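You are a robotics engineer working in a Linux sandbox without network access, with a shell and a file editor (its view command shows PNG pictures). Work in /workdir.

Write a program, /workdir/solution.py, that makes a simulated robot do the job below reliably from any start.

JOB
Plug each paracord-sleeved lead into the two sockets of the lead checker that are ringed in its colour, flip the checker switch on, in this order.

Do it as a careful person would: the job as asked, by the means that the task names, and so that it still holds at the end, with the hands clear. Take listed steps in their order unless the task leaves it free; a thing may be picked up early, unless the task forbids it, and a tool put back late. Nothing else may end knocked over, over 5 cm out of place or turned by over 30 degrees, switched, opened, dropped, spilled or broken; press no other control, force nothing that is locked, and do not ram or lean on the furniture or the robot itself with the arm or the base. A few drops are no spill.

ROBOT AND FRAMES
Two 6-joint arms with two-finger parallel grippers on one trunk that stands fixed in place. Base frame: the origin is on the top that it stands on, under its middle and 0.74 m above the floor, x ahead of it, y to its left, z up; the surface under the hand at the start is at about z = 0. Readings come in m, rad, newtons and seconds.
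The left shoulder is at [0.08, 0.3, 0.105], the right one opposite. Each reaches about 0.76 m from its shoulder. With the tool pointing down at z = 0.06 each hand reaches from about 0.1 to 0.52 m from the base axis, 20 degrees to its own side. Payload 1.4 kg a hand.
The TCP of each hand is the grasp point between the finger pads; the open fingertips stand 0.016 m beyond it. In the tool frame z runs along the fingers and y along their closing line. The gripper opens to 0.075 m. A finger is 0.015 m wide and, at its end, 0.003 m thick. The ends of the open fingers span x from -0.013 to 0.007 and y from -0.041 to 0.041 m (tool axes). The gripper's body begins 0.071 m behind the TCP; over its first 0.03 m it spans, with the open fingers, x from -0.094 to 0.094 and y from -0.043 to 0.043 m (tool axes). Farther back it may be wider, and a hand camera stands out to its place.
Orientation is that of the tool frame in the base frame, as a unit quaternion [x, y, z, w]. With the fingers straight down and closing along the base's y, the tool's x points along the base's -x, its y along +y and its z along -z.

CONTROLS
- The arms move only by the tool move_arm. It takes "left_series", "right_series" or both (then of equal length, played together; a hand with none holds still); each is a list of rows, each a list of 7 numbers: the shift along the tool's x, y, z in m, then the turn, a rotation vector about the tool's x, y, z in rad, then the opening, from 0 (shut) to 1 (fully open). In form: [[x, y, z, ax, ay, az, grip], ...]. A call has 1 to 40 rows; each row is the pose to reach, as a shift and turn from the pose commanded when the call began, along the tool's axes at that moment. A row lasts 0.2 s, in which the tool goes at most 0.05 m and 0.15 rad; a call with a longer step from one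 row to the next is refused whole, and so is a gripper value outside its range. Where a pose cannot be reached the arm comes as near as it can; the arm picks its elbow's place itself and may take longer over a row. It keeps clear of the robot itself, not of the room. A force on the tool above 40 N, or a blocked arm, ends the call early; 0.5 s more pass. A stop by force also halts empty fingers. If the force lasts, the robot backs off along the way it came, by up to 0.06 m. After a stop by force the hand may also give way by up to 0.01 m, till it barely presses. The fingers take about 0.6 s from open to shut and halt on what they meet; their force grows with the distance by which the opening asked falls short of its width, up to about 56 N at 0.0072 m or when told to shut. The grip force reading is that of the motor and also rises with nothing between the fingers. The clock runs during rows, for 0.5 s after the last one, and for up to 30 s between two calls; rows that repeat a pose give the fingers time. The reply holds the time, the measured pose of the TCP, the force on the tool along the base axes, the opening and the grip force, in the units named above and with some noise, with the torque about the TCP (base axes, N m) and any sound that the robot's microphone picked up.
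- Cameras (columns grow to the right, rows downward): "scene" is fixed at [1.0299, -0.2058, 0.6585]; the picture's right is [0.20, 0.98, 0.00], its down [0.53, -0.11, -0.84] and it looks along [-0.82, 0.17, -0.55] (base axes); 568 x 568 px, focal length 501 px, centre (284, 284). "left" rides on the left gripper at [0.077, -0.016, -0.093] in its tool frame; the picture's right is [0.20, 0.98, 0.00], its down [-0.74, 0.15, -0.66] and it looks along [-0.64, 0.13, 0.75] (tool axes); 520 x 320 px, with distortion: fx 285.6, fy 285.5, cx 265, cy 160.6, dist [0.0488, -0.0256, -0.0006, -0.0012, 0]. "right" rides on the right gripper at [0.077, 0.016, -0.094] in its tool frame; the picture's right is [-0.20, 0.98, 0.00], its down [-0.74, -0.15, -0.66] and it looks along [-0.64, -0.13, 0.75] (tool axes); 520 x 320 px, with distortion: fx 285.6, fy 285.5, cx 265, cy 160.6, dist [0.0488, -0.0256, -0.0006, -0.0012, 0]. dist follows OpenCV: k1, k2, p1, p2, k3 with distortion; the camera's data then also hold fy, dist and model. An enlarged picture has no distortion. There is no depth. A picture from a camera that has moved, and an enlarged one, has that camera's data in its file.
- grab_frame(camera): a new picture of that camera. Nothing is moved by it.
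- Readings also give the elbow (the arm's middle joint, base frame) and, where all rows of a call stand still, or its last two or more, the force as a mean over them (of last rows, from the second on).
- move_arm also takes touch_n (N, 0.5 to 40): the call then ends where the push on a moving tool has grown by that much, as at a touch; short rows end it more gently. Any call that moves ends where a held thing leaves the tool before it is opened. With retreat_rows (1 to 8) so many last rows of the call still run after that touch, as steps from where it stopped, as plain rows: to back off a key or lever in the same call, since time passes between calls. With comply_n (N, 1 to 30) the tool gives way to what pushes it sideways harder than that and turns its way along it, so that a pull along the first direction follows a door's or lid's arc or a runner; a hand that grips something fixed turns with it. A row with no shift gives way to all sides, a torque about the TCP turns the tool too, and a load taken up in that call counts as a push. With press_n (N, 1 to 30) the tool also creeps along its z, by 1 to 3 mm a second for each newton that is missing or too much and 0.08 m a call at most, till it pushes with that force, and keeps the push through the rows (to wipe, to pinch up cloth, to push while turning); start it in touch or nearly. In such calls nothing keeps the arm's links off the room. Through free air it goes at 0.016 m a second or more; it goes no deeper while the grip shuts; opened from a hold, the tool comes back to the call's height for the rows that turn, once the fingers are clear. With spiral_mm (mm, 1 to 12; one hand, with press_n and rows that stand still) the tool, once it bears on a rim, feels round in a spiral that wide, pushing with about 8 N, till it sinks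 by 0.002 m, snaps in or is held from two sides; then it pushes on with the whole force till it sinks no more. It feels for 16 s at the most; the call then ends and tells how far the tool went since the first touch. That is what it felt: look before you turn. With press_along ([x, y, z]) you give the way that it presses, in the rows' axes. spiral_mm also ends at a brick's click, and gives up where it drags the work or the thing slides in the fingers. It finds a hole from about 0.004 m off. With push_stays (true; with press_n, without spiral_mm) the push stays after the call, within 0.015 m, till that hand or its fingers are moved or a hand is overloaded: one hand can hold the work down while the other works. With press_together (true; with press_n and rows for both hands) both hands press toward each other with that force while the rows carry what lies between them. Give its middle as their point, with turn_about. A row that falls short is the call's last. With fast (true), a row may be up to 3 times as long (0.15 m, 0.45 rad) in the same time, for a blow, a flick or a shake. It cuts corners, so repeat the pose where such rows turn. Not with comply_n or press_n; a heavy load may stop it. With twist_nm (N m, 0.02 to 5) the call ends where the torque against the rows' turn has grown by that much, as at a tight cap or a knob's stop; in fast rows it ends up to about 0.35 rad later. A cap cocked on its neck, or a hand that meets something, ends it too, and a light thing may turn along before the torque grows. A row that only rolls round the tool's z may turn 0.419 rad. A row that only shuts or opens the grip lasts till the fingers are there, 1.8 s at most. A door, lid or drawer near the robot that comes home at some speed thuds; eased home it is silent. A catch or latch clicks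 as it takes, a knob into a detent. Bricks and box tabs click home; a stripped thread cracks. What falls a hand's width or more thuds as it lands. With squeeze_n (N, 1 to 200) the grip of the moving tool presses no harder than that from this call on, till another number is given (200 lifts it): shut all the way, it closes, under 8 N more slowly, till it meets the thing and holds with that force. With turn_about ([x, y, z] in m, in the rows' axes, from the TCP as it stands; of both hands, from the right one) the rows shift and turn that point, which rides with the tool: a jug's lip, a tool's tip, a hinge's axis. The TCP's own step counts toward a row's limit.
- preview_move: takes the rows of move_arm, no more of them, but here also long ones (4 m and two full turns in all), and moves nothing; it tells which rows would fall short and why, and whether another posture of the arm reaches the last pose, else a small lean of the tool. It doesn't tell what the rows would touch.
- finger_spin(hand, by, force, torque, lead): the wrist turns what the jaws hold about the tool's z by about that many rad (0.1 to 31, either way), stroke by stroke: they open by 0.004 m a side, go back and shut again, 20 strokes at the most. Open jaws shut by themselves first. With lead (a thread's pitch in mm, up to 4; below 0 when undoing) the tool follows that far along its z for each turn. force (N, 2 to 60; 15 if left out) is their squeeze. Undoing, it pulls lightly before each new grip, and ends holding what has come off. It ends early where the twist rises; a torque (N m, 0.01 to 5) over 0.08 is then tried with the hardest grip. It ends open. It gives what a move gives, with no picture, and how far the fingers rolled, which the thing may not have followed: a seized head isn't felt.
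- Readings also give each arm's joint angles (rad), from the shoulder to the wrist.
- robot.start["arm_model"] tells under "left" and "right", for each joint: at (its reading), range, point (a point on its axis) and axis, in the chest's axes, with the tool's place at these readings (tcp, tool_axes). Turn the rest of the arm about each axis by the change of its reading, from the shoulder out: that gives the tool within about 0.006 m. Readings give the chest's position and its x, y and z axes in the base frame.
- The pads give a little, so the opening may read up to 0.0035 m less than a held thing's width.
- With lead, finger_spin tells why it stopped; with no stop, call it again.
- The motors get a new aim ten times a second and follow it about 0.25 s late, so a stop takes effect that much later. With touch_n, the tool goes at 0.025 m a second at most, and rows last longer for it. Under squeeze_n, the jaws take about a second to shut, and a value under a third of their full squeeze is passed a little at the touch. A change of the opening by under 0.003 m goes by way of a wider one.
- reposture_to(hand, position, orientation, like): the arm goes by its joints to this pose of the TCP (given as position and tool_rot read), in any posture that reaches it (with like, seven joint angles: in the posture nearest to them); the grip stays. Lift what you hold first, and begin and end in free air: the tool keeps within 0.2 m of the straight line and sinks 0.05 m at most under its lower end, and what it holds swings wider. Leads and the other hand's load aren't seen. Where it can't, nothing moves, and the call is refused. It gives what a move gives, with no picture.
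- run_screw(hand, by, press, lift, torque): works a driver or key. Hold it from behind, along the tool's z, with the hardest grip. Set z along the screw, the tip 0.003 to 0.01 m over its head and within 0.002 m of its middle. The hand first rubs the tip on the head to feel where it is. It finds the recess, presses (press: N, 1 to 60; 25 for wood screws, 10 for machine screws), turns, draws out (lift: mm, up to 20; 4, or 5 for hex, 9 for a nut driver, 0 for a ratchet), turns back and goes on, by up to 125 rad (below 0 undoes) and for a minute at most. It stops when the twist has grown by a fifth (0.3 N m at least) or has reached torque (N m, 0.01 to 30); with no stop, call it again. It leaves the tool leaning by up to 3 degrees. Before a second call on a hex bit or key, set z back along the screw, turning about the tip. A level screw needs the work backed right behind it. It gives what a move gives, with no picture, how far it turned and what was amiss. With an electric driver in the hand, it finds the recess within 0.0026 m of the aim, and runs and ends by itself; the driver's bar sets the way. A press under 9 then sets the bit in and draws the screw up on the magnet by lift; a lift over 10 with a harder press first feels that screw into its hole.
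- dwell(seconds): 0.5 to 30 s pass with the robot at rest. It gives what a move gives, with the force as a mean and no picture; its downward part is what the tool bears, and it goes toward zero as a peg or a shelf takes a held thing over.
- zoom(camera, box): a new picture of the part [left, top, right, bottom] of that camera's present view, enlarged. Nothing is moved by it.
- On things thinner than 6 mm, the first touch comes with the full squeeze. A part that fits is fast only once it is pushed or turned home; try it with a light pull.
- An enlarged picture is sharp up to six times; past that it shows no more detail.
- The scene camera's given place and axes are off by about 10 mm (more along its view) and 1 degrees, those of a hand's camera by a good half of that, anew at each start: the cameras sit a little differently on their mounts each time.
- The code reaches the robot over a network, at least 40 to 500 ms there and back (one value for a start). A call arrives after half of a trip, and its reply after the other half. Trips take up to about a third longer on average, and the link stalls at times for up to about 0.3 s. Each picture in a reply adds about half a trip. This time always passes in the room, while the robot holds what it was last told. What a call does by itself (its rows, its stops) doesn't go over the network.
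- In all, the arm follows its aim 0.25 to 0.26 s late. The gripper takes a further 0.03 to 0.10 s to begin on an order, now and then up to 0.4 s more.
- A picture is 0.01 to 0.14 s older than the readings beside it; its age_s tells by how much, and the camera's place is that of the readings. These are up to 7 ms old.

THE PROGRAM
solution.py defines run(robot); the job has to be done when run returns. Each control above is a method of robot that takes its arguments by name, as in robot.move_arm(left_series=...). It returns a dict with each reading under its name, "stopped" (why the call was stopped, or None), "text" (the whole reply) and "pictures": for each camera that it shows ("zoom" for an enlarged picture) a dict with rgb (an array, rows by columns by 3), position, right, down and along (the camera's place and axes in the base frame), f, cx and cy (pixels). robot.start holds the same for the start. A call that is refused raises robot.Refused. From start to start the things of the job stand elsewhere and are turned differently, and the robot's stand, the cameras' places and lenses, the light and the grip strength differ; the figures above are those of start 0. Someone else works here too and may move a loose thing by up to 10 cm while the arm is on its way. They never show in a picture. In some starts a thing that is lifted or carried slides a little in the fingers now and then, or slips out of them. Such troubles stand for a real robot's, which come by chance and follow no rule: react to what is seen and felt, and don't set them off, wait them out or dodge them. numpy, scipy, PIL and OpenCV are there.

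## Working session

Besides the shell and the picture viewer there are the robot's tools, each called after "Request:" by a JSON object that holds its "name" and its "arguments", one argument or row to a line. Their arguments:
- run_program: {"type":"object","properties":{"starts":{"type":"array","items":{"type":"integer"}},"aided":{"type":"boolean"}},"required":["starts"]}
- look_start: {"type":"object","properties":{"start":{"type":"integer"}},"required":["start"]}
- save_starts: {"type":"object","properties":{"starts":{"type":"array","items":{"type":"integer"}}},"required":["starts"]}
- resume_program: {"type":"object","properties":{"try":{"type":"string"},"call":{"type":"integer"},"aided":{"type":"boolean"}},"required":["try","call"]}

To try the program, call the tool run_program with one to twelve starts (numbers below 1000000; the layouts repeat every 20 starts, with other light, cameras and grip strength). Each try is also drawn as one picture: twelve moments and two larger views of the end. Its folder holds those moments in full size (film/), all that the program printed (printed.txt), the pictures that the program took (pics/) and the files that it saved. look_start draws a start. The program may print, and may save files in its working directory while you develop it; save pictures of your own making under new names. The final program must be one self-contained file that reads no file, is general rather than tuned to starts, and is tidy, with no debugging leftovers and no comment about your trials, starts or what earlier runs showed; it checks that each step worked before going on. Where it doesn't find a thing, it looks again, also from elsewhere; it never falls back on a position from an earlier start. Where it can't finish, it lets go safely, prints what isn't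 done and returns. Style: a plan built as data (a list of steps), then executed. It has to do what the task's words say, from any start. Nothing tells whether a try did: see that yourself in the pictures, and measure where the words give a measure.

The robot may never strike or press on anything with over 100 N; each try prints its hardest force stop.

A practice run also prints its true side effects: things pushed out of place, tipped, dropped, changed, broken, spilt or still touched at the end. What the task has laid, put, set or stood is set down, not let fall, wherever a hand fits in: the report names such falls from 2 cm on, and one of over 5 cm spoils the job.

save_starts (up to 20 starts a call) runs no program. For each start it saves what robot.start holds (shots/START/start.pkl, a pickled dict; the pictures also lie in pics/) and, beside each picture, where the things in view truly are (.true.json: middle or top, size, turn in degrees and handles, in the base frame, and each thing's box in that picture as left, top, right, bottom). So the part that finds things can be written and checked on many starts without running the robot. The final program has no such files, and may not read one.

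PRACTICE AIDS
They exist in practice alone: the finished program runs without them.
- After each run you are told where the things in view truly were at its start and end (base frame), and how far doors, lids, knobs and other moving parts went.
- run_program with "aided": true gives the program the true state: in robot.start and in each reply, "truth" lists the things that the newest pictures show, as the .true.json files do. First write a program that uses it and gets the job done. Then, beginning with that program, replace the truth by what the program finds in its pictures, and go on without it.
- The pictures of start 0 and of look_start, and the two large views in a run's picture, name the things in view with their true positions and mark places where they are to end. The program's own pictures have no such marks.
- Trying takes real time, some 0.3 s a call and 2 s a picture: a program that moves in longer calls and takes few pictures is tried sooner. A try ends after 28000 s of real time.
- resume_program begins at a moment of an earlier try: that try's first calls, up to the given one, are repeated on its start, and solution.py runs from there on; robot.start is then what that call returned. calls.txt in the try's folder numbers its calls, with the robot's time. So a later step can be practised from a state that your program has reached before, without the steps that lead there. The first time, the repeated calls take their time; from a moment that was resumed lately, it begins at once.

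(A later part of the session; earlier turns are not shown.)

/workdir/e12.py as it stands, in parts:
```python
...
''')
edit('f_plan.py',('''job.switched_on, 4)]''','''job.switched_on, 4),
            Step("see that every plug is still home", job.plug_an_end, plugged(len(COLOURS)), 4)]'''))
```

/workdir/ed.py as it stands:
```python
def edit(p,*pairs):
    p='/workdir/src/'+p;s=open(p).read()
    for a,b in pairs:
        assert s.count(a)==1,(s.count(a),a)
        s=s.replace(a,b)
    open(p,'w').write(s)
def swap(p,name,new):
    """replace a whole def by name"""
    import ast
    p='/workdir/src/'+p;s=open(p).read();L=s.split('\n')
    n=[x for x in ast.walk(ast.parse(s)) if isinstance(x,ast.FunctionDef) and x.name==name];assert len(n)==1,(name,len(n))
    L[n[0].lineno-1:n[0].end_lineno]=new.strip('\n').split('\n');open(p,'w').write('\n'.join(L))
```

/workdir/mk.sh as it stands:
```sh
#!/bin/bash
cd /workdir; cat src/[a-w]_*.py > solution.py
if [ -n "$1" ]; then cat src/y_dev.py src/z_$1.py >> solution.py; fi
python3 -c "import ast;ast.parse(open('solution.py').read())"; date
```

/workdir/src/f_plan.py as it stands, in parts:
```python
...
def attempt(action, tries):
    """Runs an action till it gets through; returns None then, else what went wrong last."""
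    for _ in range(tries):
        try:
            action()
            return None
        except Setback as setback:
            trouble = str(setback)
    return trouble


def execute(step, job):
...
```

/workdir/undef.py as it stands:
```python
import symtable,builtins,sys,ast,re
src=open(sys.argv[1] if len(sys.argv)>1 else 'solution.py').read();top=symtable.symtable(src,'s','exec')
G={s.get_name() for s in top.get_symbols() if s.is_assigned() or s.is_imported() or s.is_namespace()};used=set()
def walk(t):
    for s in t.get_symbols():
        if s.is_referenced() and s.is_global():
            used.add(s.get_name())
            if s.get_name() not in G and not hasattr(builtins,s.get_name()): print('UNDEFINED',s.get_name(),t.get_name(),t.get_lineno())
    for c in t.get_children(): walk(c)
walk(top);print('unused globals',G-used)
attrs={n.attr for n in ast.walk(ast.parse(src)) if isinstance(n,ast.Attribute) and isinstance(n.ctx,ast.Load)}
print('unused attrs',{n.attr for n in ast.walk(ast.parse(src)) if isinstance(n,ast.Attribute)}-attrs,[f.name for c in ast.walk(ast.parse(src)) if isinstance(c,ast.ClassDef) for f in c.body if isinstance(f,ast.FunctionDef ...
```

```bash
cd /workdir && cat runs/022_start419/log.txt | cut -c1-200 | head -90
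```

```text
0-4 t0 survey() -> None occ [4] seated 2 knob 22.3
SAVED cal at call 4
4-4 t0 next_lead() -> green
7-7 t630 feel(R, 4) -> (-0.206, [-11.1  -0.8   1.8])
7-7 t630 feel(R, 4) -> (-0.206, [-11.1  -0.8   1.8])
8-8 t631 feel(R, 4) -> (-0.207, [-12.5  -0.    1.5])
8-8 t631 feel(R, 4) -> (-0.207, [-12.5  -0.    1.5])
9-9 t632 feel(R, 4) -> (1.56, [-12.9  -0.1   0.9])
9-9 t632 feel(R, 4) -> (1.56, [-12.9  -0.1   0.9])
10-10 t634 feel(R, 4) -> (3.55, [-12.2  -0.2   0.9])
10-10 t634 feel(R, 4) -> (3.55, [-12.2  -0.2   0.9])
11-11 t635 feel(R, 4) -> (5.41, [-12.   -0.2   0.9])
11-11 t635 feel(R, 4) -> (5.41, [-12.   -0.2   0.9])
12-12 t636 feel(R, 4) -> (7.68, [-11.2  -0.2   0.2])
12-12 t636 feel(R, 4) -> (7.68, [-11.2  -0.2   0.2])
13-13 t638 feel(R, 4) -> (9.65, [-11.3   0.3   0.3])
13-13 t638 feel(R, 4) -> (9.65, [-11.3   0.3   0.3])
14-14 t639 feel(R, 4) -> (10.9, [-15.3   0.5   0.4])
14-14 t639 feel(R, 4) -> (10.9, [-15.3   0.5   0.4])
15-15 t640 feel(R, 4) -> (11.1, [-15.1   0.2   0.1])
15-15 t640 feel(R, 4) -> (11.1, [-15.1   0.2   0.1])
16-16 t641 feel(R, 4) -> (13.4, [-14.2   0.1  -0.4])
16-16 t641 feel(R, 4) -> (13.4, [-14.2   0.1  -0.4])
17-17 t643 feel(R, 4) -> (16.2, [-13.5   0.3  -0.2])
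17-17 t643 feel(R, 4) -> (16.2, [-13.5   0.3  -0.2])
17-17 t643 feel(R, 4) -> (16.2, [-13.5   0.3  -0.2])
18-18 t645 feel(R, 4) -> (-0.719, [-16.6   0.    1.6])
19-19 t646 feel(R, 4) -> (-3.75, [-16.8  -0.5   1.6])
20-23 t653 let_go(R) -> None
7-23 t653 seat(R, 4, f, f) -> None
4-23 t653 press_home(4) -> None
23-23 t653 free_hands() -> None
23-32 t660 survey() -> None occ [] seated 3 knob 22.3
SAVED 32 at call 32
32-32 t660 next_lead() -> green
32-32 t660 find_loose(green) -> (<green c[ 28.7 -55.9   6. ] yaw -168.1 up -0.2 s0.63>)
32-32 t660 choose((<green c[ 28.7 -55.9   6. ] yaw -168.1 up -0.2 s0.63>)) -> None
35-35 t669 feel(R, 4) -> (0.109, [-13.1   0.2   0.8])
35-35 t669 feel(R, 4) -> (0.109, [-13.1   0.2   0.8])
36-36 t670 feel(R, 4) -> (-0.611, [-12.5  -0.3   1.1])
36-36 t670 feel(R, 4) -> (-0.611, [-12.5  -0.3   1.1])
37-37 t671 feel(R, 4) -> (-2.99, [-12.8  -0.6   1.6])
37-37 t671 feel(R, 4) -> (-2.99, [-12.8  -0.6   1.6])
38-38 t672 feel(R, 4) -> (-5.42, [-13.6  -0.7   1.8])
38-38 t672 feel(R, 4) -> (-5.42, [-13.6  -0.7   1.8])
39-39 t674 feel(R, 4) -> (-7.59, [-14.1  -0.8   1.7])
39-39 t674 feel(R, 4) -> (-7.59, [-14.1  -0.8   1.7])
40-40 t675 feel(R, 4) -> (-9.73, [-13.5  -0.6   2. ])
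40-40 t675 feel(R, 4) -> (-9.73, [-13.5  -0.6   2. ])
  [41] {'heard': 'pop'}
41-41 t676 feel(R, 4) -> (-1.99, [32.1 11.  -6.5])
41-41 t676 feel(R, 4) -> (-1.99, [32.1 11.  -6.5])
41-41 t676 feel(R, 4) -> (-1.99, [32.1 11.  -6.5])
43-44 t680 check_hold(R) -> None <green c[-1.7 -0.1 11. ] yaw -0.0 up 0.0 s0.36> w 10.5
57-57 t694 laying_pose(R) -> P[ 178.4 -320.5   18. ]
62-65 t708 let_go(R) -> None
57-65 t708 put_down(R) -> None
32-65 t708 start_over(4) -> None
65-65 t708 free_hands() -> None
65-75 t716 survey() -> None occ [] seated 2 knob 22.3
SAVED 75 at call 75
75-75 t716 next_lead() -> green
75-75 t716 find_loose(green) -> (<green c[138.3 -49.    6. ] yaw 103.2 up 1.2 s0.87>, <green c[ 137.3 -295.6    6. ] yaw -92.1 up 0.1 s0.61>)
75-75 t716 choose((<green c[138.3 -49.    6. ] yaw 103.2 up 1.2 s0.87>, <green c[ 137.3 -295.6    6. ] yaw -92.1 up 0.1 s0.61>)) -> (R, <green c[138.3 -49.    6. ] yaw 103.2 up 1.2 s0.87>, (0, 0, 0, 0
76-77 t724 spot_plug(R, <green c[138.3 -49.    6. ] yaw 103.2 up 1.2 s0.87>, 0.05) -> (<green c[141.6 -50.2   7.5] yaw 115.1 up -8.2 s0.89>, view)
78-79 t726 spot_plug(R, <green c[141.6 -50.2   7.5] yaw 115.1 up -8.2 s0.89>, 0.05) -> (<green c[141.1 -49.2   7.6] yaw 115.4 up -8.2 s0.92>, view)
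80-81 t728 spot_plug(R, <green c[141.1 -49.2   7.6] yaw 115.4 up -8.2 s0.92>, 0.034) -> (<green c[141.  -48.6   8.4] yaw 115.5 up -7.9 s0.92>, view)
75-81 t728 approach(R, <green c[138.3 -49.    6. ] yaw 103.2 up 1.2 s0.87>, (0, 0, 0, 0.002), 4) -> (<green c[141.  -48.6   8.4] yaw 115.5 up -7.9 s0.92>, (0, 0, 0, 0.002))
84-85 t734 check_hold(R) -> None <green c[ 2.6 -0.2 13.5] yaw -0.1 up 7.6 s0.85> w 10.9
81-85 t734 pick(R, <green c[141.  -48.6   8.4] yaw 115.5 up -7.9 s0.92>, (0, 0, 0, 0.002)) -> None
93-94 t742 check_hold(R) -> None <green c[ 2.5 -0.2 13.6] yaw -0.1 up 7.5 s0.71> w 10.9
100-100 t752 feel(R, 4) -> (3.71, [-6.3 -0.5 -0.7])
100-100 t752 feel(R, 4) -> (3.71, [-6.3 -0.5 -0.7])
101-101 t753 feel(R, 4) -> (4.19, [-6.8 -0.3 -1.1])
102-102 t754 feel(R, 4) -> (6.17, [-7.  -0.5 -1.6])
103-103 t755 feel(R, 4) -> (8.08, [-7.2 -0.2 -1.7])
104-104 t756 feel(R, 4) -> (10.1, [-6.8 -0.2 -2.1])
105-105 t758 feel(R, 4) -> (12.3, [-7.   0.1 -2.5])
106-106 t759 feel(R, 4) -> (15.3, [-7.   0.1 -2.9])
  [107] {'heard': 'snap'}
107-107 t760 feel(R, 4) -> (16.3, [-9.3 -0.1 -2.8])
108-108 t763 feel(R, 4) -> (-0.241, [-12.8  -0.7  -0.4])
109-109 t764 feel(R, 4) -> (-3.64, [-12.9  -0.5  -0.7])
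110-113 t771 let_go(R) -> None
100-113 t771 seat(R, 4, f, f) -> None
94-113 t771 insert(R, 4, 0) -> None
85-113 t771 deliver(R, 4) -> None
113-113 t771 free_hands() -> None
113-122 t778 survey() -> None occ [] seated 3 knob 22.3
SAVED 122 at call 122
```

```bash
cd /workdir && cat src/b_vision.py
```

```text
# ---------------------------------------------------------------- pictures

# Paint: middle hue and half its span in degrees, least saturation.
PAINTS = {"red": (358, 20, 0.42), "yellow": (52, 18, 0.45), "green": (119, 21, 0.37),
          "teal": (184, 13, 0.35), "purple": (262, 30, 0.30), "blue": (212, 16, 0.24)}
COLOURS = [name for name in PAINTS if name != "blue"]
MAT_TINT = np.array([0.82, 1.0, 0.91])


class Lens:
    """A pinhole camera at a pose (axes: right, down, along)."""

    def __init__(self, pose, f, centre, size):
        self.pose, self.f = pose, f
        self.centre, self.size = np.array(centre, float), np.array(size)

    @staticmethod
    def of(picture):
        axes = np.array([picture["right"], picture["down"], picture["along"]]).T
        pose = Pose(Rotation.from_matrix(axes).as_matrix(), picture["position"])
        centre = (picture["cx"] - 0.5, picture["cy"] - 0.5)
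        return Lens(pose, picture["f"], centre, picture["rgb"].shape[1::-1])

    def at(self, pose):
        return Lens(pose, self.f, self.centre, self.size)

    def depth(self, points):
        return (np.asarray(points) - self.pose.p) @ self.pose.R[:, 2]

    def project(self, points):
        local = (np.asarray(points) - self.pose.p) @ self.pose.R
        return self.centre + self.f * local[..., :2] / np.maximum(local[..., 2:], 1e-3)

    def rays(self, pixels):
        flat = (np.asarray(pixels, float) - self.centre) / self.f
        return np.concatenate([flat, np.ones_like(flat[..., :1])], axis=-1) @ self.pose.R.T

    def on_level(self, pixels, z):
        rays = self.rays(pixels)
        return self.pose.p + rays * (z - self.pose.p[2]) / np.minimum(rays[..., 2:], -1e-3)

    def shows(self, points, border=0):
        pixels = self.project(points)
        return np.all((pixels >= border) & (pixels <= self.size - 1 - border), axis=-1)


class View(Lens):
    """A white-balanced picture together with its camera."""

    def __init__(self, picture, gain):
        lens = Lens.of(picture)
        super().__init__(lens.pose, lens.f, lens.centre, lens.size)
        rgb = np.asarray(picture["rgb"], np.float32) * np.float32(gain / 255)
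        self.rgb = cv2.GaussianBlur(rgb, (0, 0), 0.8)
        self.hue, self.saturation, self.value = cv2.split(cv2.cvtColor(self.rgb, cv2.COLOR_RGB2HSV))
        self.tint = self.rgb - 0.75 * self.rgb.mean(axis=2, keepdims=True)
        self.masks = {}

    def mask(self, paint):
        if paint not in self.masks:
            hue, span, least = PAINTS[paint]
            near = np.abs((self.hue - hue + 180) % 360 - 180) < span
            vivid = (self.saturation > least) & (self.saturation * self.value > 0.06)
            self.masks[paint] = (near & vivid).astype(np.float32)
        return self.masks[paint]

    def leads(self):
        return np.max([self.mask(colour) for colour in COLOURS], axis=0)


def white_balance(picture):
    """Channel gains that give the bench mat its usual tint."""
    rgb = cv2.blur(np.asarray(picture["rgb"], np.float32) / 255, (5, 5))
    hue, saturation, value = cv2.split(cv2.cvtColor(rgb, cv2.COLOR_RGB2HSV))
    mat = (np.abs(hue - 135) < 50) & (np.abs(saturation - 0.22) < 0.115) & (value > 0.3)
    if mat.mean() < 0.03:
        return np.ones(3)
    return np.clip(MAT_TINT / np.median(rgb[mat] / rgb[mat][:, 1:2], axis=0), 0.85, 1.18)


def sample(image, pixels):
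    """Bilinear values of an image at an array of pixels; zero outside it."""
    pixels = np.asarray(pixels, np.float32)
    grid = np.clip(pixels.reshape(-1, pixels.shape[-2], 2), -9, 9999)
    values = cv2.remap(image, grid, None, cv2.INTER_LINEAR)
    return values.reshape(pixels.shape[:-1] + image.shape[2:])


def find_edges(view, paint, pixels, normals, reach):
    """Searches along each outward normal for the place where the paint ends.

    Returns the edge pixels and which of them were found.
    """
    steps = np.arange(-int(reach) - 4, int(reach) + 5)
    lines = pixels[:, None] + steps[:, None] * normals[:, None]
    sideways = (normals[:, ::-1] * [1, -1])[:, None]
    drop = ndimage.correlate1d(sample(view.mask(paint), lines), [.25, .5, .25, 0, -.25, -.5, -.25], axis=1)
    ends = (drop > 0.6) & (drop >= ndimage.maximum_filter1d(drop, 5, axis=1)) & (np.abs(steps) <= reach)
    nearest = np.argmin(np.where(ends, np.abs(steps), 1e3), axis=1)
    one, middle, other = (sample(view.tint, lines + k * sideways) for k in (-1, 0, 1))
    across = np.linalg.norm(np.gradient((one + middle + other) / 3, axis=1), axis=2)
    along = np.linalg.norm(other - one, axis=2) / 2
    index, rows = np.arange(len(steps)), np.arange(len(pixels))
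    peak = np.argmax(across * (np.abs(index - nearest[:, None]) <= 3), axis=1).clip(1, len(steps) - 2)
    before, at, after = (across[rows, peak + k] for k in (-1, 0, 1))
    offset = steps[peak] + np.clip(0.5 * (after - before) / np.maximum(2 * at - before - after, 1e-6), -1, 1)
    edges = pixels + offset[:, None] * normals
    inside = np.all((edges > 4) & (edges < view.size - 5), axis=1)
    crisp = (at >= before) & (at >= after) & (at > 0.008) & (along[rows, peak] < 0.55 * at)
    return edges, ends.any(axis=1) & inside & crisp


def soften(errors):
    """Residuals that grow only slowly beyond one, so that outliers count little."""
    return np.sign(errors) * np.sqrt(np.log1p(errors ** 2))


# ---------------------------------------------------------------- the checker
# World frame: the foot of the middle of the checker's front plate, x out of it, z up.

SOCKET_Y = np.array([side * (0.032 + 0.036 * k) for side in (-1, 1) for k in range(5)[::side]])
SOCKET_Z = 0.034
SOCKETS = np.array([[0, y, SOCKET_Z] for y in SOCKET_Y])
RING_RADII = (0.0145, 0.0075)
PLATE_TOP = np.array([-0.0012, 0, 0.068])
CASE_LOW, CASE_HIGH = np.array([-0.11, -0.2, 0]), np.array([0, 0.2, 0.07])
SCREWS = np.array([[x, y, 0.0707] for x in (-0.0102, -0.0998) for y in (-0.190, 0.190)])
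SCREW_RADIUS = 0.003
KNOB, KNOB_HALF = np.array([-0.025, 0.022, 0.079]), np.array([0.007, 0.007, 0.009])      # at OFF
KNOB_TRAVEL = 0.018         # along y, to ON


def behind_checker(eye, points):
    """Which points the checker's case hides from the eye."""
    rays = points - eye + 1e-12
    ends = np.array([(CASE_LOW - eye) / rays, (CASE_HIGH - eye) / rays])
    return ends.min(axis=0).max(axis=-1) < np.minimum(ends.max(axis=0).min(axis=-1), 1)


def find_rings(view):
    """Colour and middle pixel of every coloured ring with a hole."""
    rings = []
    for colour in COLOURS:
        outlines, tree = cv2.findContours(view.mask(colour).astype(np.uint8), cv2.RETR_CCOMP, cv2.CHAIN_APPROX_NONE)
        for i, hole in enumerate(outlines):
            if tree[0, i, 3] < 0 or len(outlines[tree[0, i, 3]]) < 20:
                continue
            outer = outlines[tree[0, i, 3]]
            middle, axes, _ = cv2.fitEllipse(outer)
            area = cv2.contourArea(outer)
            centred = np.linalg.norm(hole[:, 0].mean(axis=0) - middle) < 0.12 * max(axes)
            oval = abs(area - math.pi / 4 * axes[0] * axes[1]) < 0.08 * area
            if centred and oval and 0.06 * area < cv2.contourArea(hole) < 0.55 * area:
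                rings.append((colour, np.array(middle)))
    return rings


def circle(count):
    """Unit vectors all round the sockets' axis."""
    turns = np.linspace(0, 2 * math.pi, count, endpoint=False)
    return scaled(np.cos(turns), EY) + scaled(np.sin(turns), EZ)


def socket_row(view):
    """The ten sockets' places that best explain the rings in a picture from the front, or None."""
    pixels = np.array(sorted(tuple(pixel) for _, pixel in find_rings(view)))
    if len(pixels) < 6:
        return None
    best, most = None, 5
    for first, last in itertools.combinations(view.on_level(pixels, SOCKET_Z), 2):
        for low, high in itertools.combinations(SOCKET_Y, 2):
            if abs(length(last - first) / (high - low) - 1) < 0.2:
                row = first + scaled((SOCKET_Y - low) / (high - low), last - first)
                misses = length(view.project(row)[:, None] - pixels).min(axis=1)
                hits = np.sum(np.exp(-(misses / 4) ** 2))
                best, most = (row, hits) if hits > most else (best, most)
    return best


def ring_colour(view, place):
    pixels = view.project(place + np.mean(RING_RADII) * circle(24))
    return max(COLOURS, key=lambda colour: sample(view.mask(colour), pixels).sum())


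def checker_outlines(colours):
    """Painted outlines of the checker: paint, points, tangents, ways out of the paint."""
    radial = circle(24)
    tangent = np.cross(EX, radial)
    outlines = [(colour, socket + radius * radial, tangent, way * radial)
                for socket, colour in zip(SOCKETS, colours) for radius, way in zip(RING_RADII, (1, -1))]
    radial, tangent = np.roll(radial[::2], -1, axis=1), np.roll(tangent[::2], -1, axis=1)
    outlines += [("blue", screw + SCREW_RADIUS * radial, tangent, -radial) for screw in SCREWS]
    rim = np.linspace(-0.185, 0.185, 75)[:, None] * EY + PLATE_TOP
    return outlines + [("blue", rim, np.tile(EY, (len(rim), 1)), np.tile(EX - EZ, (len(rim), 1)))]


def image_normals(lens, points, tangents, outward):
    pixels = lens.project(points)
    normals = unit((lens.project(points + 1e-4 * tangents) - pixels)[:, ::-1] * [1, -1] + 1e-12)
    way = np.sum(normals * (lens.project(points + 1e-4 * outward) - pixels), axis=1, keepdims=True)
    return pixels, np.where(way < 0, -normals, normals)


class Marks:
    """Known world points, each with the image edge on which it was seen."""

    def __init__(self, points, pixels, normals):
        self.points, self.pixels, self.normals = points, pixels, normals

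    def errors(self, lens):
        return np.sum((lens.project(self.points) - self.pixels) * self.normals, axis=1)


def checker_marks(view, colours, reach):
    parts = []
    for paint, points, tangents, outward in checker_outlines(colours):
        pixels, normals = image_normals(view, points, tangents, outward)
        edges, found = find_edges(view, paint, pixels, normals, reach)
        parts.append((points[found], edges[found], normals[found]))
    return Marks(*(np.concatenate(part) for part in zip(*parts)))


def register(view, colours, doubt):
    """Corrects the view's pose by the checker in it; doubt is (m, rad) of that pose.

    Returns the marks that agree with the new pose, or None if too few do.
    """
    guess, spread = view.pose, np.repeat(doubt, 3)

    def adjust(errors, start):
        def cost(x):
            return np.concatenate([soften(errors(view.at(guess.nudged(x * spread)))), x])
        x = least_squares(cost, start, method="lm", max_nfev=120).x
        view.pose = guess.nudged(x * spread)
        return x

    x = np.zeros(6)
    slack = 3 * view.f * (doubt[1] + doubt[0] / np.linalg.norm(SOCKETS - guess.p, axis=1))
    pairs, expected = [], view.project(SOCKETS)
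    for colour, pixel in find_rings(view):
        gaps = np.linalg.norm(expected - pixel, axis=1) / slack + 9 * (np.array(colours) != colour)
        if gaps.min() < 1:
            pairs.append((SOCKETS[gaps.argmin()], pixel))
    if pairs:
        points, pixels = map(np.array, zip(*pairs))
        for scale in (10, 1):
            x = adjust(lambda lens: (lens.project(points) - pixels).ravel() / scale, x)
    for reach, scale in ((8 if pairs else 20, 3), (4, 1), (2, 0.5)):
        marks = checker_marks(view, colours, reach)
        if len(marks.points) < 30:
            view.pose = guess
            return None
        x = adjust(lambda lens: marks.errors(lens) / scale, x)
    good = np.abs(marks.errors(view)) < 1.2
    if good.mean() < 0.6 or np.abs(x).max() > 5:
        view.pose = guess
        return None
    return Marks(marks.points[good], marks.pixels[good], marks.normals[good])


# ---------------------------------------------------------------- plugs

BARREL_HALF = 0.015
BOOT_LENGTH = 0.010
FILLET = 0.001
SHADED_RIM = 0.00006        # by which a barrel looks thinner than it is
LARGE, SMALL, CORD = (0.0075, 0.030), (0.006, 0.014), (0.006, 0.0)      # barrel radius, pin length


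class Plug:
    """A jack plug: the middle of its barrel and the way that its pin points."""

    def __init__(self, colour, kind, centre, axis, score=0.0):
        self.colour, self.kind, self.score = colour, kind, score
        self.radius, self.pin = kind
        self.centre, self.axis = np.array(centre, float), unit(axis)

    @property
    def yaw(self):
        return math.atan2(self.axis[1], self.axis[0])

    @property
    def tip(self):
        return self.centre + (BARREL_HALF + self.pin) * self.axis

    @property
    def tail(self):
        return self.centre - (BARREL_HALF + BOOT_LENGTH) * self.axis

    def placed(self, centre, axis):
        return Plug(self.colour, self.kind, centre, axis, self.score)

    def moved(self, pose):
        return self.placed(pose(self.centre), pose.R @ self.axis)

    def nudged(self, five):
        """Shifted by three lengths, then swung sideways and upward by two angles."""
        side = unit(np.array([-self.axis[1], self.axis[0], 1e-9]))
        up = unit(EZ - self.axis[2] * self.axis + 1e-9)
        return self.placed(self.centre + five[:3], self.axis + five[3] * side + five[4] * up)

    def outline(self, eye):
        """Points on the barrel's silhouette, with the surface normals there."""
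        sight = eye - self.centre
        ahead = sight @ self.axis
        near = sight - ahead * self.axis
        distance = np.linalg.norm(near)
        near /= distance
        side = np.cross(self.axis, near)
        core, half = self.radius - FILLET - SHADED_RIM, BARREL_HALF - FILLET
        graze = math.acos(min(self.radius / distance, 0.9))
        lengthwise = np.linspace(-0.92, 0.92, 20)[:, None] * half * self.axis
        points, normals = [], []
        for way in (-1, 1):
            normal = math.cos(graze) * near + way * math.sin(graze) * side
            points.append(self.centre + lengthwise + core * normal)
            normals.append(np.tile(normal, (len(lengthwise), 1)))
            turns = np.linspace(-1.25, 1.25, 18)[:, None] + math.pi * (way * ahead > half)
            radial = np.cos(turns) * near + np.sin(turns) * side
            rim = self.centre + way * half * self.axis + core * radial
            normal = unit(np.cross(np.cos(turns) * side - np.sin(turns) * near, rim - eye))
            points.append(rim)
            normals.append(normal * np.sign(normal @ self.axis * way)[:, None])
        normals = np.concatenate(normals)
        return np.concatenate(points) + FILLET * normals, normals


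def barrel_edges(view, plug, reach, shown):
    """Finds the barrel's edges; returns a function giving a plug's errors against them, and how many were sought."""
    points, outward = plug.outline(view.pose.p)
    pixels, normals = image_normals(view, points, np.cross(outward, unit(points - view.pose.p)), outward)
    edges, found = find_edges(view, plug.colour, pixels, normals, reach)
    wanted = shown(points) if shown else np.ones(len(points), bool)

    def errors(trial):
        seen = view.project(trial.outline(view.pose.p)[0])
        return np.sum((seen - edges) * normals, axis=1)[found & wanted]
    return errors, wanted.sum()


def fit_plug(view, guess, doubt, reaches=(0.004, 0.002, 0.001), shown=None):
    """Fits a plug to its outline; doubt holds the five spreads of the guess.

    Its score is the share of the barrel's outline that agrees.
    """
    x, plug = np.zeros(5), guess
    for reach in reaches:
        pixels = np.clip(reach * view.f / max(view.depth(plug.centre), 0.03), 2, 60)
        errors, count = barrel_edges(view, plug, pixels, shown)
        scale = max(0.5, 0.15 * pixels)
        x = least_squares(lambda x: np.concatenate([soften(errors(guess.nudged(x * doubt)) / scale), x]),
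                          x, method="lm", max_nfev=60).x
        plug = guess.nudged(x * doubt)
        plug.score = np.sum(np.abs(errors(plug)) < 2 * scale) / max(count, 1)
    return plug


def solid_mask(view, colour, width):
    """The colour's mask, filled where a highlight or another cord lies on it."""
    def closed(share):
        size = int(share * width) * 2 + 1
        disc = cv2.getStructuringElement(cv2.MORPH_ELLIPSE, (size, size))
        return cv2.morphologyEx(view.mask(colour), cv2.MORPH_CLOSE, disc)
    others = cv2.dilate(sum(view.mask(other) for other in COLOURS if other != colour), np.ones((5, 5)))
    return np.maximum(closed(0.12), closed(0.45) * (others > 0))


def likeness(view, mask, radius, centres, axes):
    """How well plugs at these places explain the picture: barrel, bare rim, dark boot, cord."""
    sight = unit(centres - view.pose.p)
    side = np.cross(axes, sight)
    sine = np.linalg.norm(side, axis=-1, keepdims=True)
    side, cap = side / sine, radius * np.sqrt(1.0001 - sine ** 2) / sine

    def mean(image, lengths, widths, beyond=0):
        spots = [centres + (length + beyond * cap) * axes + width * radius * side
                 for length in lengths for width in widths]
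        return sample(image, view.project(np.stack(spots, axis=1))).mean(axis=1)

    lengths = np.linspace(-0.9, 0.9, 7) * BARREL_HALF
    end = BARREL_HALF + 0.003
    rim = (2 * mean(mask, lengths, (-1.4, 1.4)) + mean(mask, [end], (-.7, 0, .7), 1)
           + mean(mask, [-end], (-.75, .75), -1)) / 4
    shape = mean(mask, lengths, (-0.7, 0, 0.7)) - rim
    cord = end + BOOT_LENGTH + np.array([0, 0.003, 0.006, 0.009])
    boot = BARREL_HALF + np.array([0.005, 0.007, 0.0085])
    light = mean(view.value, lengths, (-0.5, 0, 0.5)) + 1e-3
    dark = (mean(view.value, boot, [0]) - mean(view.value, -boot, [0])) / light
    return shape, mean(mask, -cord, (-.15, .15)) - mean(mask, cord, (-.15, .15)) + np.clip(1.5 * dark, -1, 1)


def find_plugs(view, colour, kind, wanted):
    """The plugs of a colour that lie on the table at places for which wanted(places) holds."""
    radius = level = kind[0]
    rows, columns = np.nonzero(view.mask(colour))
    if len(rows) < 20:
        return []
    scale = view.f / view.depth(view.on_level(np.stack([columns, rows], axis=1), level))
    mask = solid_mask(view, colour, np.clip(2 * radius * np.median(scale), 0, 80))
    depth = cv2.distanceTransform(mask.astype(np.uint8), cv2.DIST_L2, 5)
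    rows, columns = np.nonzero(depth > 1.9)
    spots = view.on_level(np.stack([columns, rows], axis=1), level)
    thick = depth[rows, columns] * view.depth(spots) / view.f / radius
    keep = (thick > 0.68) & (thick < 2.5) & wanted(spots) & ~behind_checker(view.pose.p, spots)
    spots, thick = spots[keep], thick[keep]
    shifts = np.array([[x, y, 0] for x in np.arange(-4, 5) * 0.003 for y in np.arange(-4, 5) * 0.003])
    ways = np.array([heading(angle) for angle in np.linspace(0, 2 * math.pi, 36, endpoint=False)])
    shifts, ways = np.repeat(shifts, len(ways), axis=0), np.tile(ways, (len(shifts), 1))
    plugs = []
    for _ in range(12):
        if not len(spots):
            break
        near = np.linalg.norm(spots - spots[thick.argmax()], axis=1) < 0.014
        centres = spots[near].mean(axis=0) + shifts
        shape, way = likeness(view, mask, radius, centres, ways)
        best = np.argmax(shape + 0.12 * way)
        if shape[best] > 0.5:
            guess = Plug(colour, kind, centres[best], ways[best])
            plug = fit_plug(view, guess, [0.004, 0.004, 0.0002, 0.2, 0.02], (0.003, 0.0015))
            shape, way = likeness(view, mask, radius, plug.centre[None], plug.axis[None])
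            plug.axis = plug.axis * (1 if way[0] > 0 else -1)
            plug.score = (plug.score + shape[0] + min(abs(way[0]), 1)) / 3
            near |= segment_gaps(spots, plug.centre - 0.014 * plug.axis, plug.centre + 0.014 * plug.axis) < radius
            plugs.append(plug)
        spots, thick = spots[~near], thick[~near]
    return distinct([plug for plug in plugs if plug.score > 0.5])


def settled_plug(view, guess):
    """A lying plug seen from close by: flat on the table, unless it is plainly tilted or raised."""
    free = fit_plug(view, guess, [0.004, 0.004, 0.004, 0.1, 0.15], (0.006, 0.003, 0.0015, 0.001))
    if likeness(view, view.mask(free.colour), free.radius, free.centre[None], free.axis[None])[1][0] < -0.5:
        free.axis = -free.axis

    def at_level(z, axis):
        return free.placed(view.on_level(view.project(free.centre), z), axis)

    flat = fit_plug(view, at_level(free.radius, heading(free.yaw)), [0.003, 0.003, 0.00002, 0.1, 0.001], (0.002, 0.001))
    if free.score < flat.score or free.centre[2] < free.radius + 0.0015 and abs(free.axis[2]) < 0.06:
        return flat
    return at_level(max(free.centre[2], free.radius + 0.7 * BARREL_HALF * abs(free.axis[2])), free.axis)


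def covered(view, plug):
    """Whether another lead passes in front of a plug."""
    pixels = view.project(plug.centre + scaled(np.arange(-0.032, 0.022, 0.001), plug.axis))
    return any(sample(view.mask(colour), pixels).sum() > 3 for colour in COLOURS if colour != plug.colour)


def distinct(plugs):
    kept = []
    for plug in sorted(plugs, key=lambda plug: -plug.score):
        if all(segment_gaps(plug.centre, other.tail, other.tip) > 1.3 * plug.radius for other in kept):
            kept.append(plug)
    return kept


def find_cord(view, colour):
    """Straight, free stretches of a lead's cord, each as a stand-in plug; the freest first."""
    depth = cv2.distanceTransform(view.mask(colour).astype(np.uint8), cv2.DIST_L2, 5)
    ridge = np.argwhere((depth > 1.3) & (depth >= cv2.dilate(depth, np.ones((3, 3)))))[:, ::-1]
    if len(ridge) < 10:
        return []
    spots = view.on_level(ridge[::len(ridge) // 200 + 1], CORD[0])
    ways = heading(np.linspace(0, math.pi, 24, endpoint=False))

    def mean(image, widths):
        along, across = grid(np.linspace(-0.014, 0.014, 9), widths)
        steps = along[:, None] * ways[:, None] + across[:, None] * np.cross(EZ, ways)[:, None]
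        return sample(image, view.project(spots[:, None, None] + steps)).mean(axis=-1)

    beside = np.outer([-1, 1], [0.005, 0.009, 0.013, 0.018])
    scores = mean(view.mask(colour), [-0.001, 0.001]) - 3 * mean(view.leads, beside)
    cords = [Plug(colour, CORD, spot, ways[score.argmax()], score.max()) for spot, score in zip(spots, scores)]
    return distinct([cord for cord in cords if cord.score > 0.6 and view.shows(cord.centre, 25)])


def plug_in_socket(view, socket, colour, kind):
    """How like a plug (barrel, dark boot, cord) the socket's axis looks, and how far that plug stands out."""
    radius, pin = kind
    gaps = np.arange(-0.004, pin, 0.0005)
    rears = SOCKETS[socket] + scaled(gaps + 2 * BARREL_HALF, EX)
    side = unit(np.cross(EX, view.pose.p - SOCKETS[socket]))

    def mean(image, first, last, widths=(0,)):
        along, across = grid(np.linspace(first, last, 5), widths)
        return sample(image, view.project(rears[:, None] + scaled(along, EX) + scaled(across * radius, side))).mean(axis=1)

    mask = view.mask(colour)
    scores = (mean(mask, -0.027, -0.012, (-0.6, 0, 0.6)) + 1 - mean(view.leads, 0.003, 0.007) + mean(mask, 0.008, 0.011)) / 3
    return scores.max(), gaps[scores > scores.max() - 0.02].mean()


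def bore_shows(view, socket):
    """Whether a socket's middle is to be seen, with no plug or cord before it."""
    return sample(view.leads, view.project(SOCKETS[socket] + 0.0035 * circle(12))).mean() < 0.4


def find_knob(view):
    """The middle of the switch's white knob, or None."""
    spots = KNOB + 0.006 * EZ + scaled(np.arange(-0.04, 0.06, 0.0005), EY)
    pixels = view.project(spots)
    white = sample(view.value * (1 - view.saturation) * (1 - view.mask("blue")), pixels)
    runs, count = ndimage.label(white > max(0.5 * white.max(), 0.2))
    found = [spots[runs == run + 1] for run in range(count) if 20 < np.sum(runs == run + 1) < 46]
    return found[0].mean(axis=0) - 0.006 * EZ if len(found) == 1 else None
```

```bash
cd /workdir && python3 - <<'E'
from ed import *
edit('f_plan.py',("""        except Setback as setback:
            trouble = str(setback)
""","""        except Setback as setback:
            trouble = str(setback)
        except (ValueError, cv2.error) as error:
            trouble = f"a picture or reading made no sense ({error})"
"""))
E
mkdir -p old/src10 && cp src/*.py old/src10/ && ./mk.sh && python3 undef.py; awk 'length>130{print FILENAME": "FNR": "length}' solution.py; ./mk.sh exp4
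```

```text
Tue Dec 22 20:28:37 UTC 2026
unused globals {'run'}
unused attrs set() []
solution.py: 1292: 131
solution.py: 1609: 135
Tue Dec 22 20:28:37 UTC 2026
```

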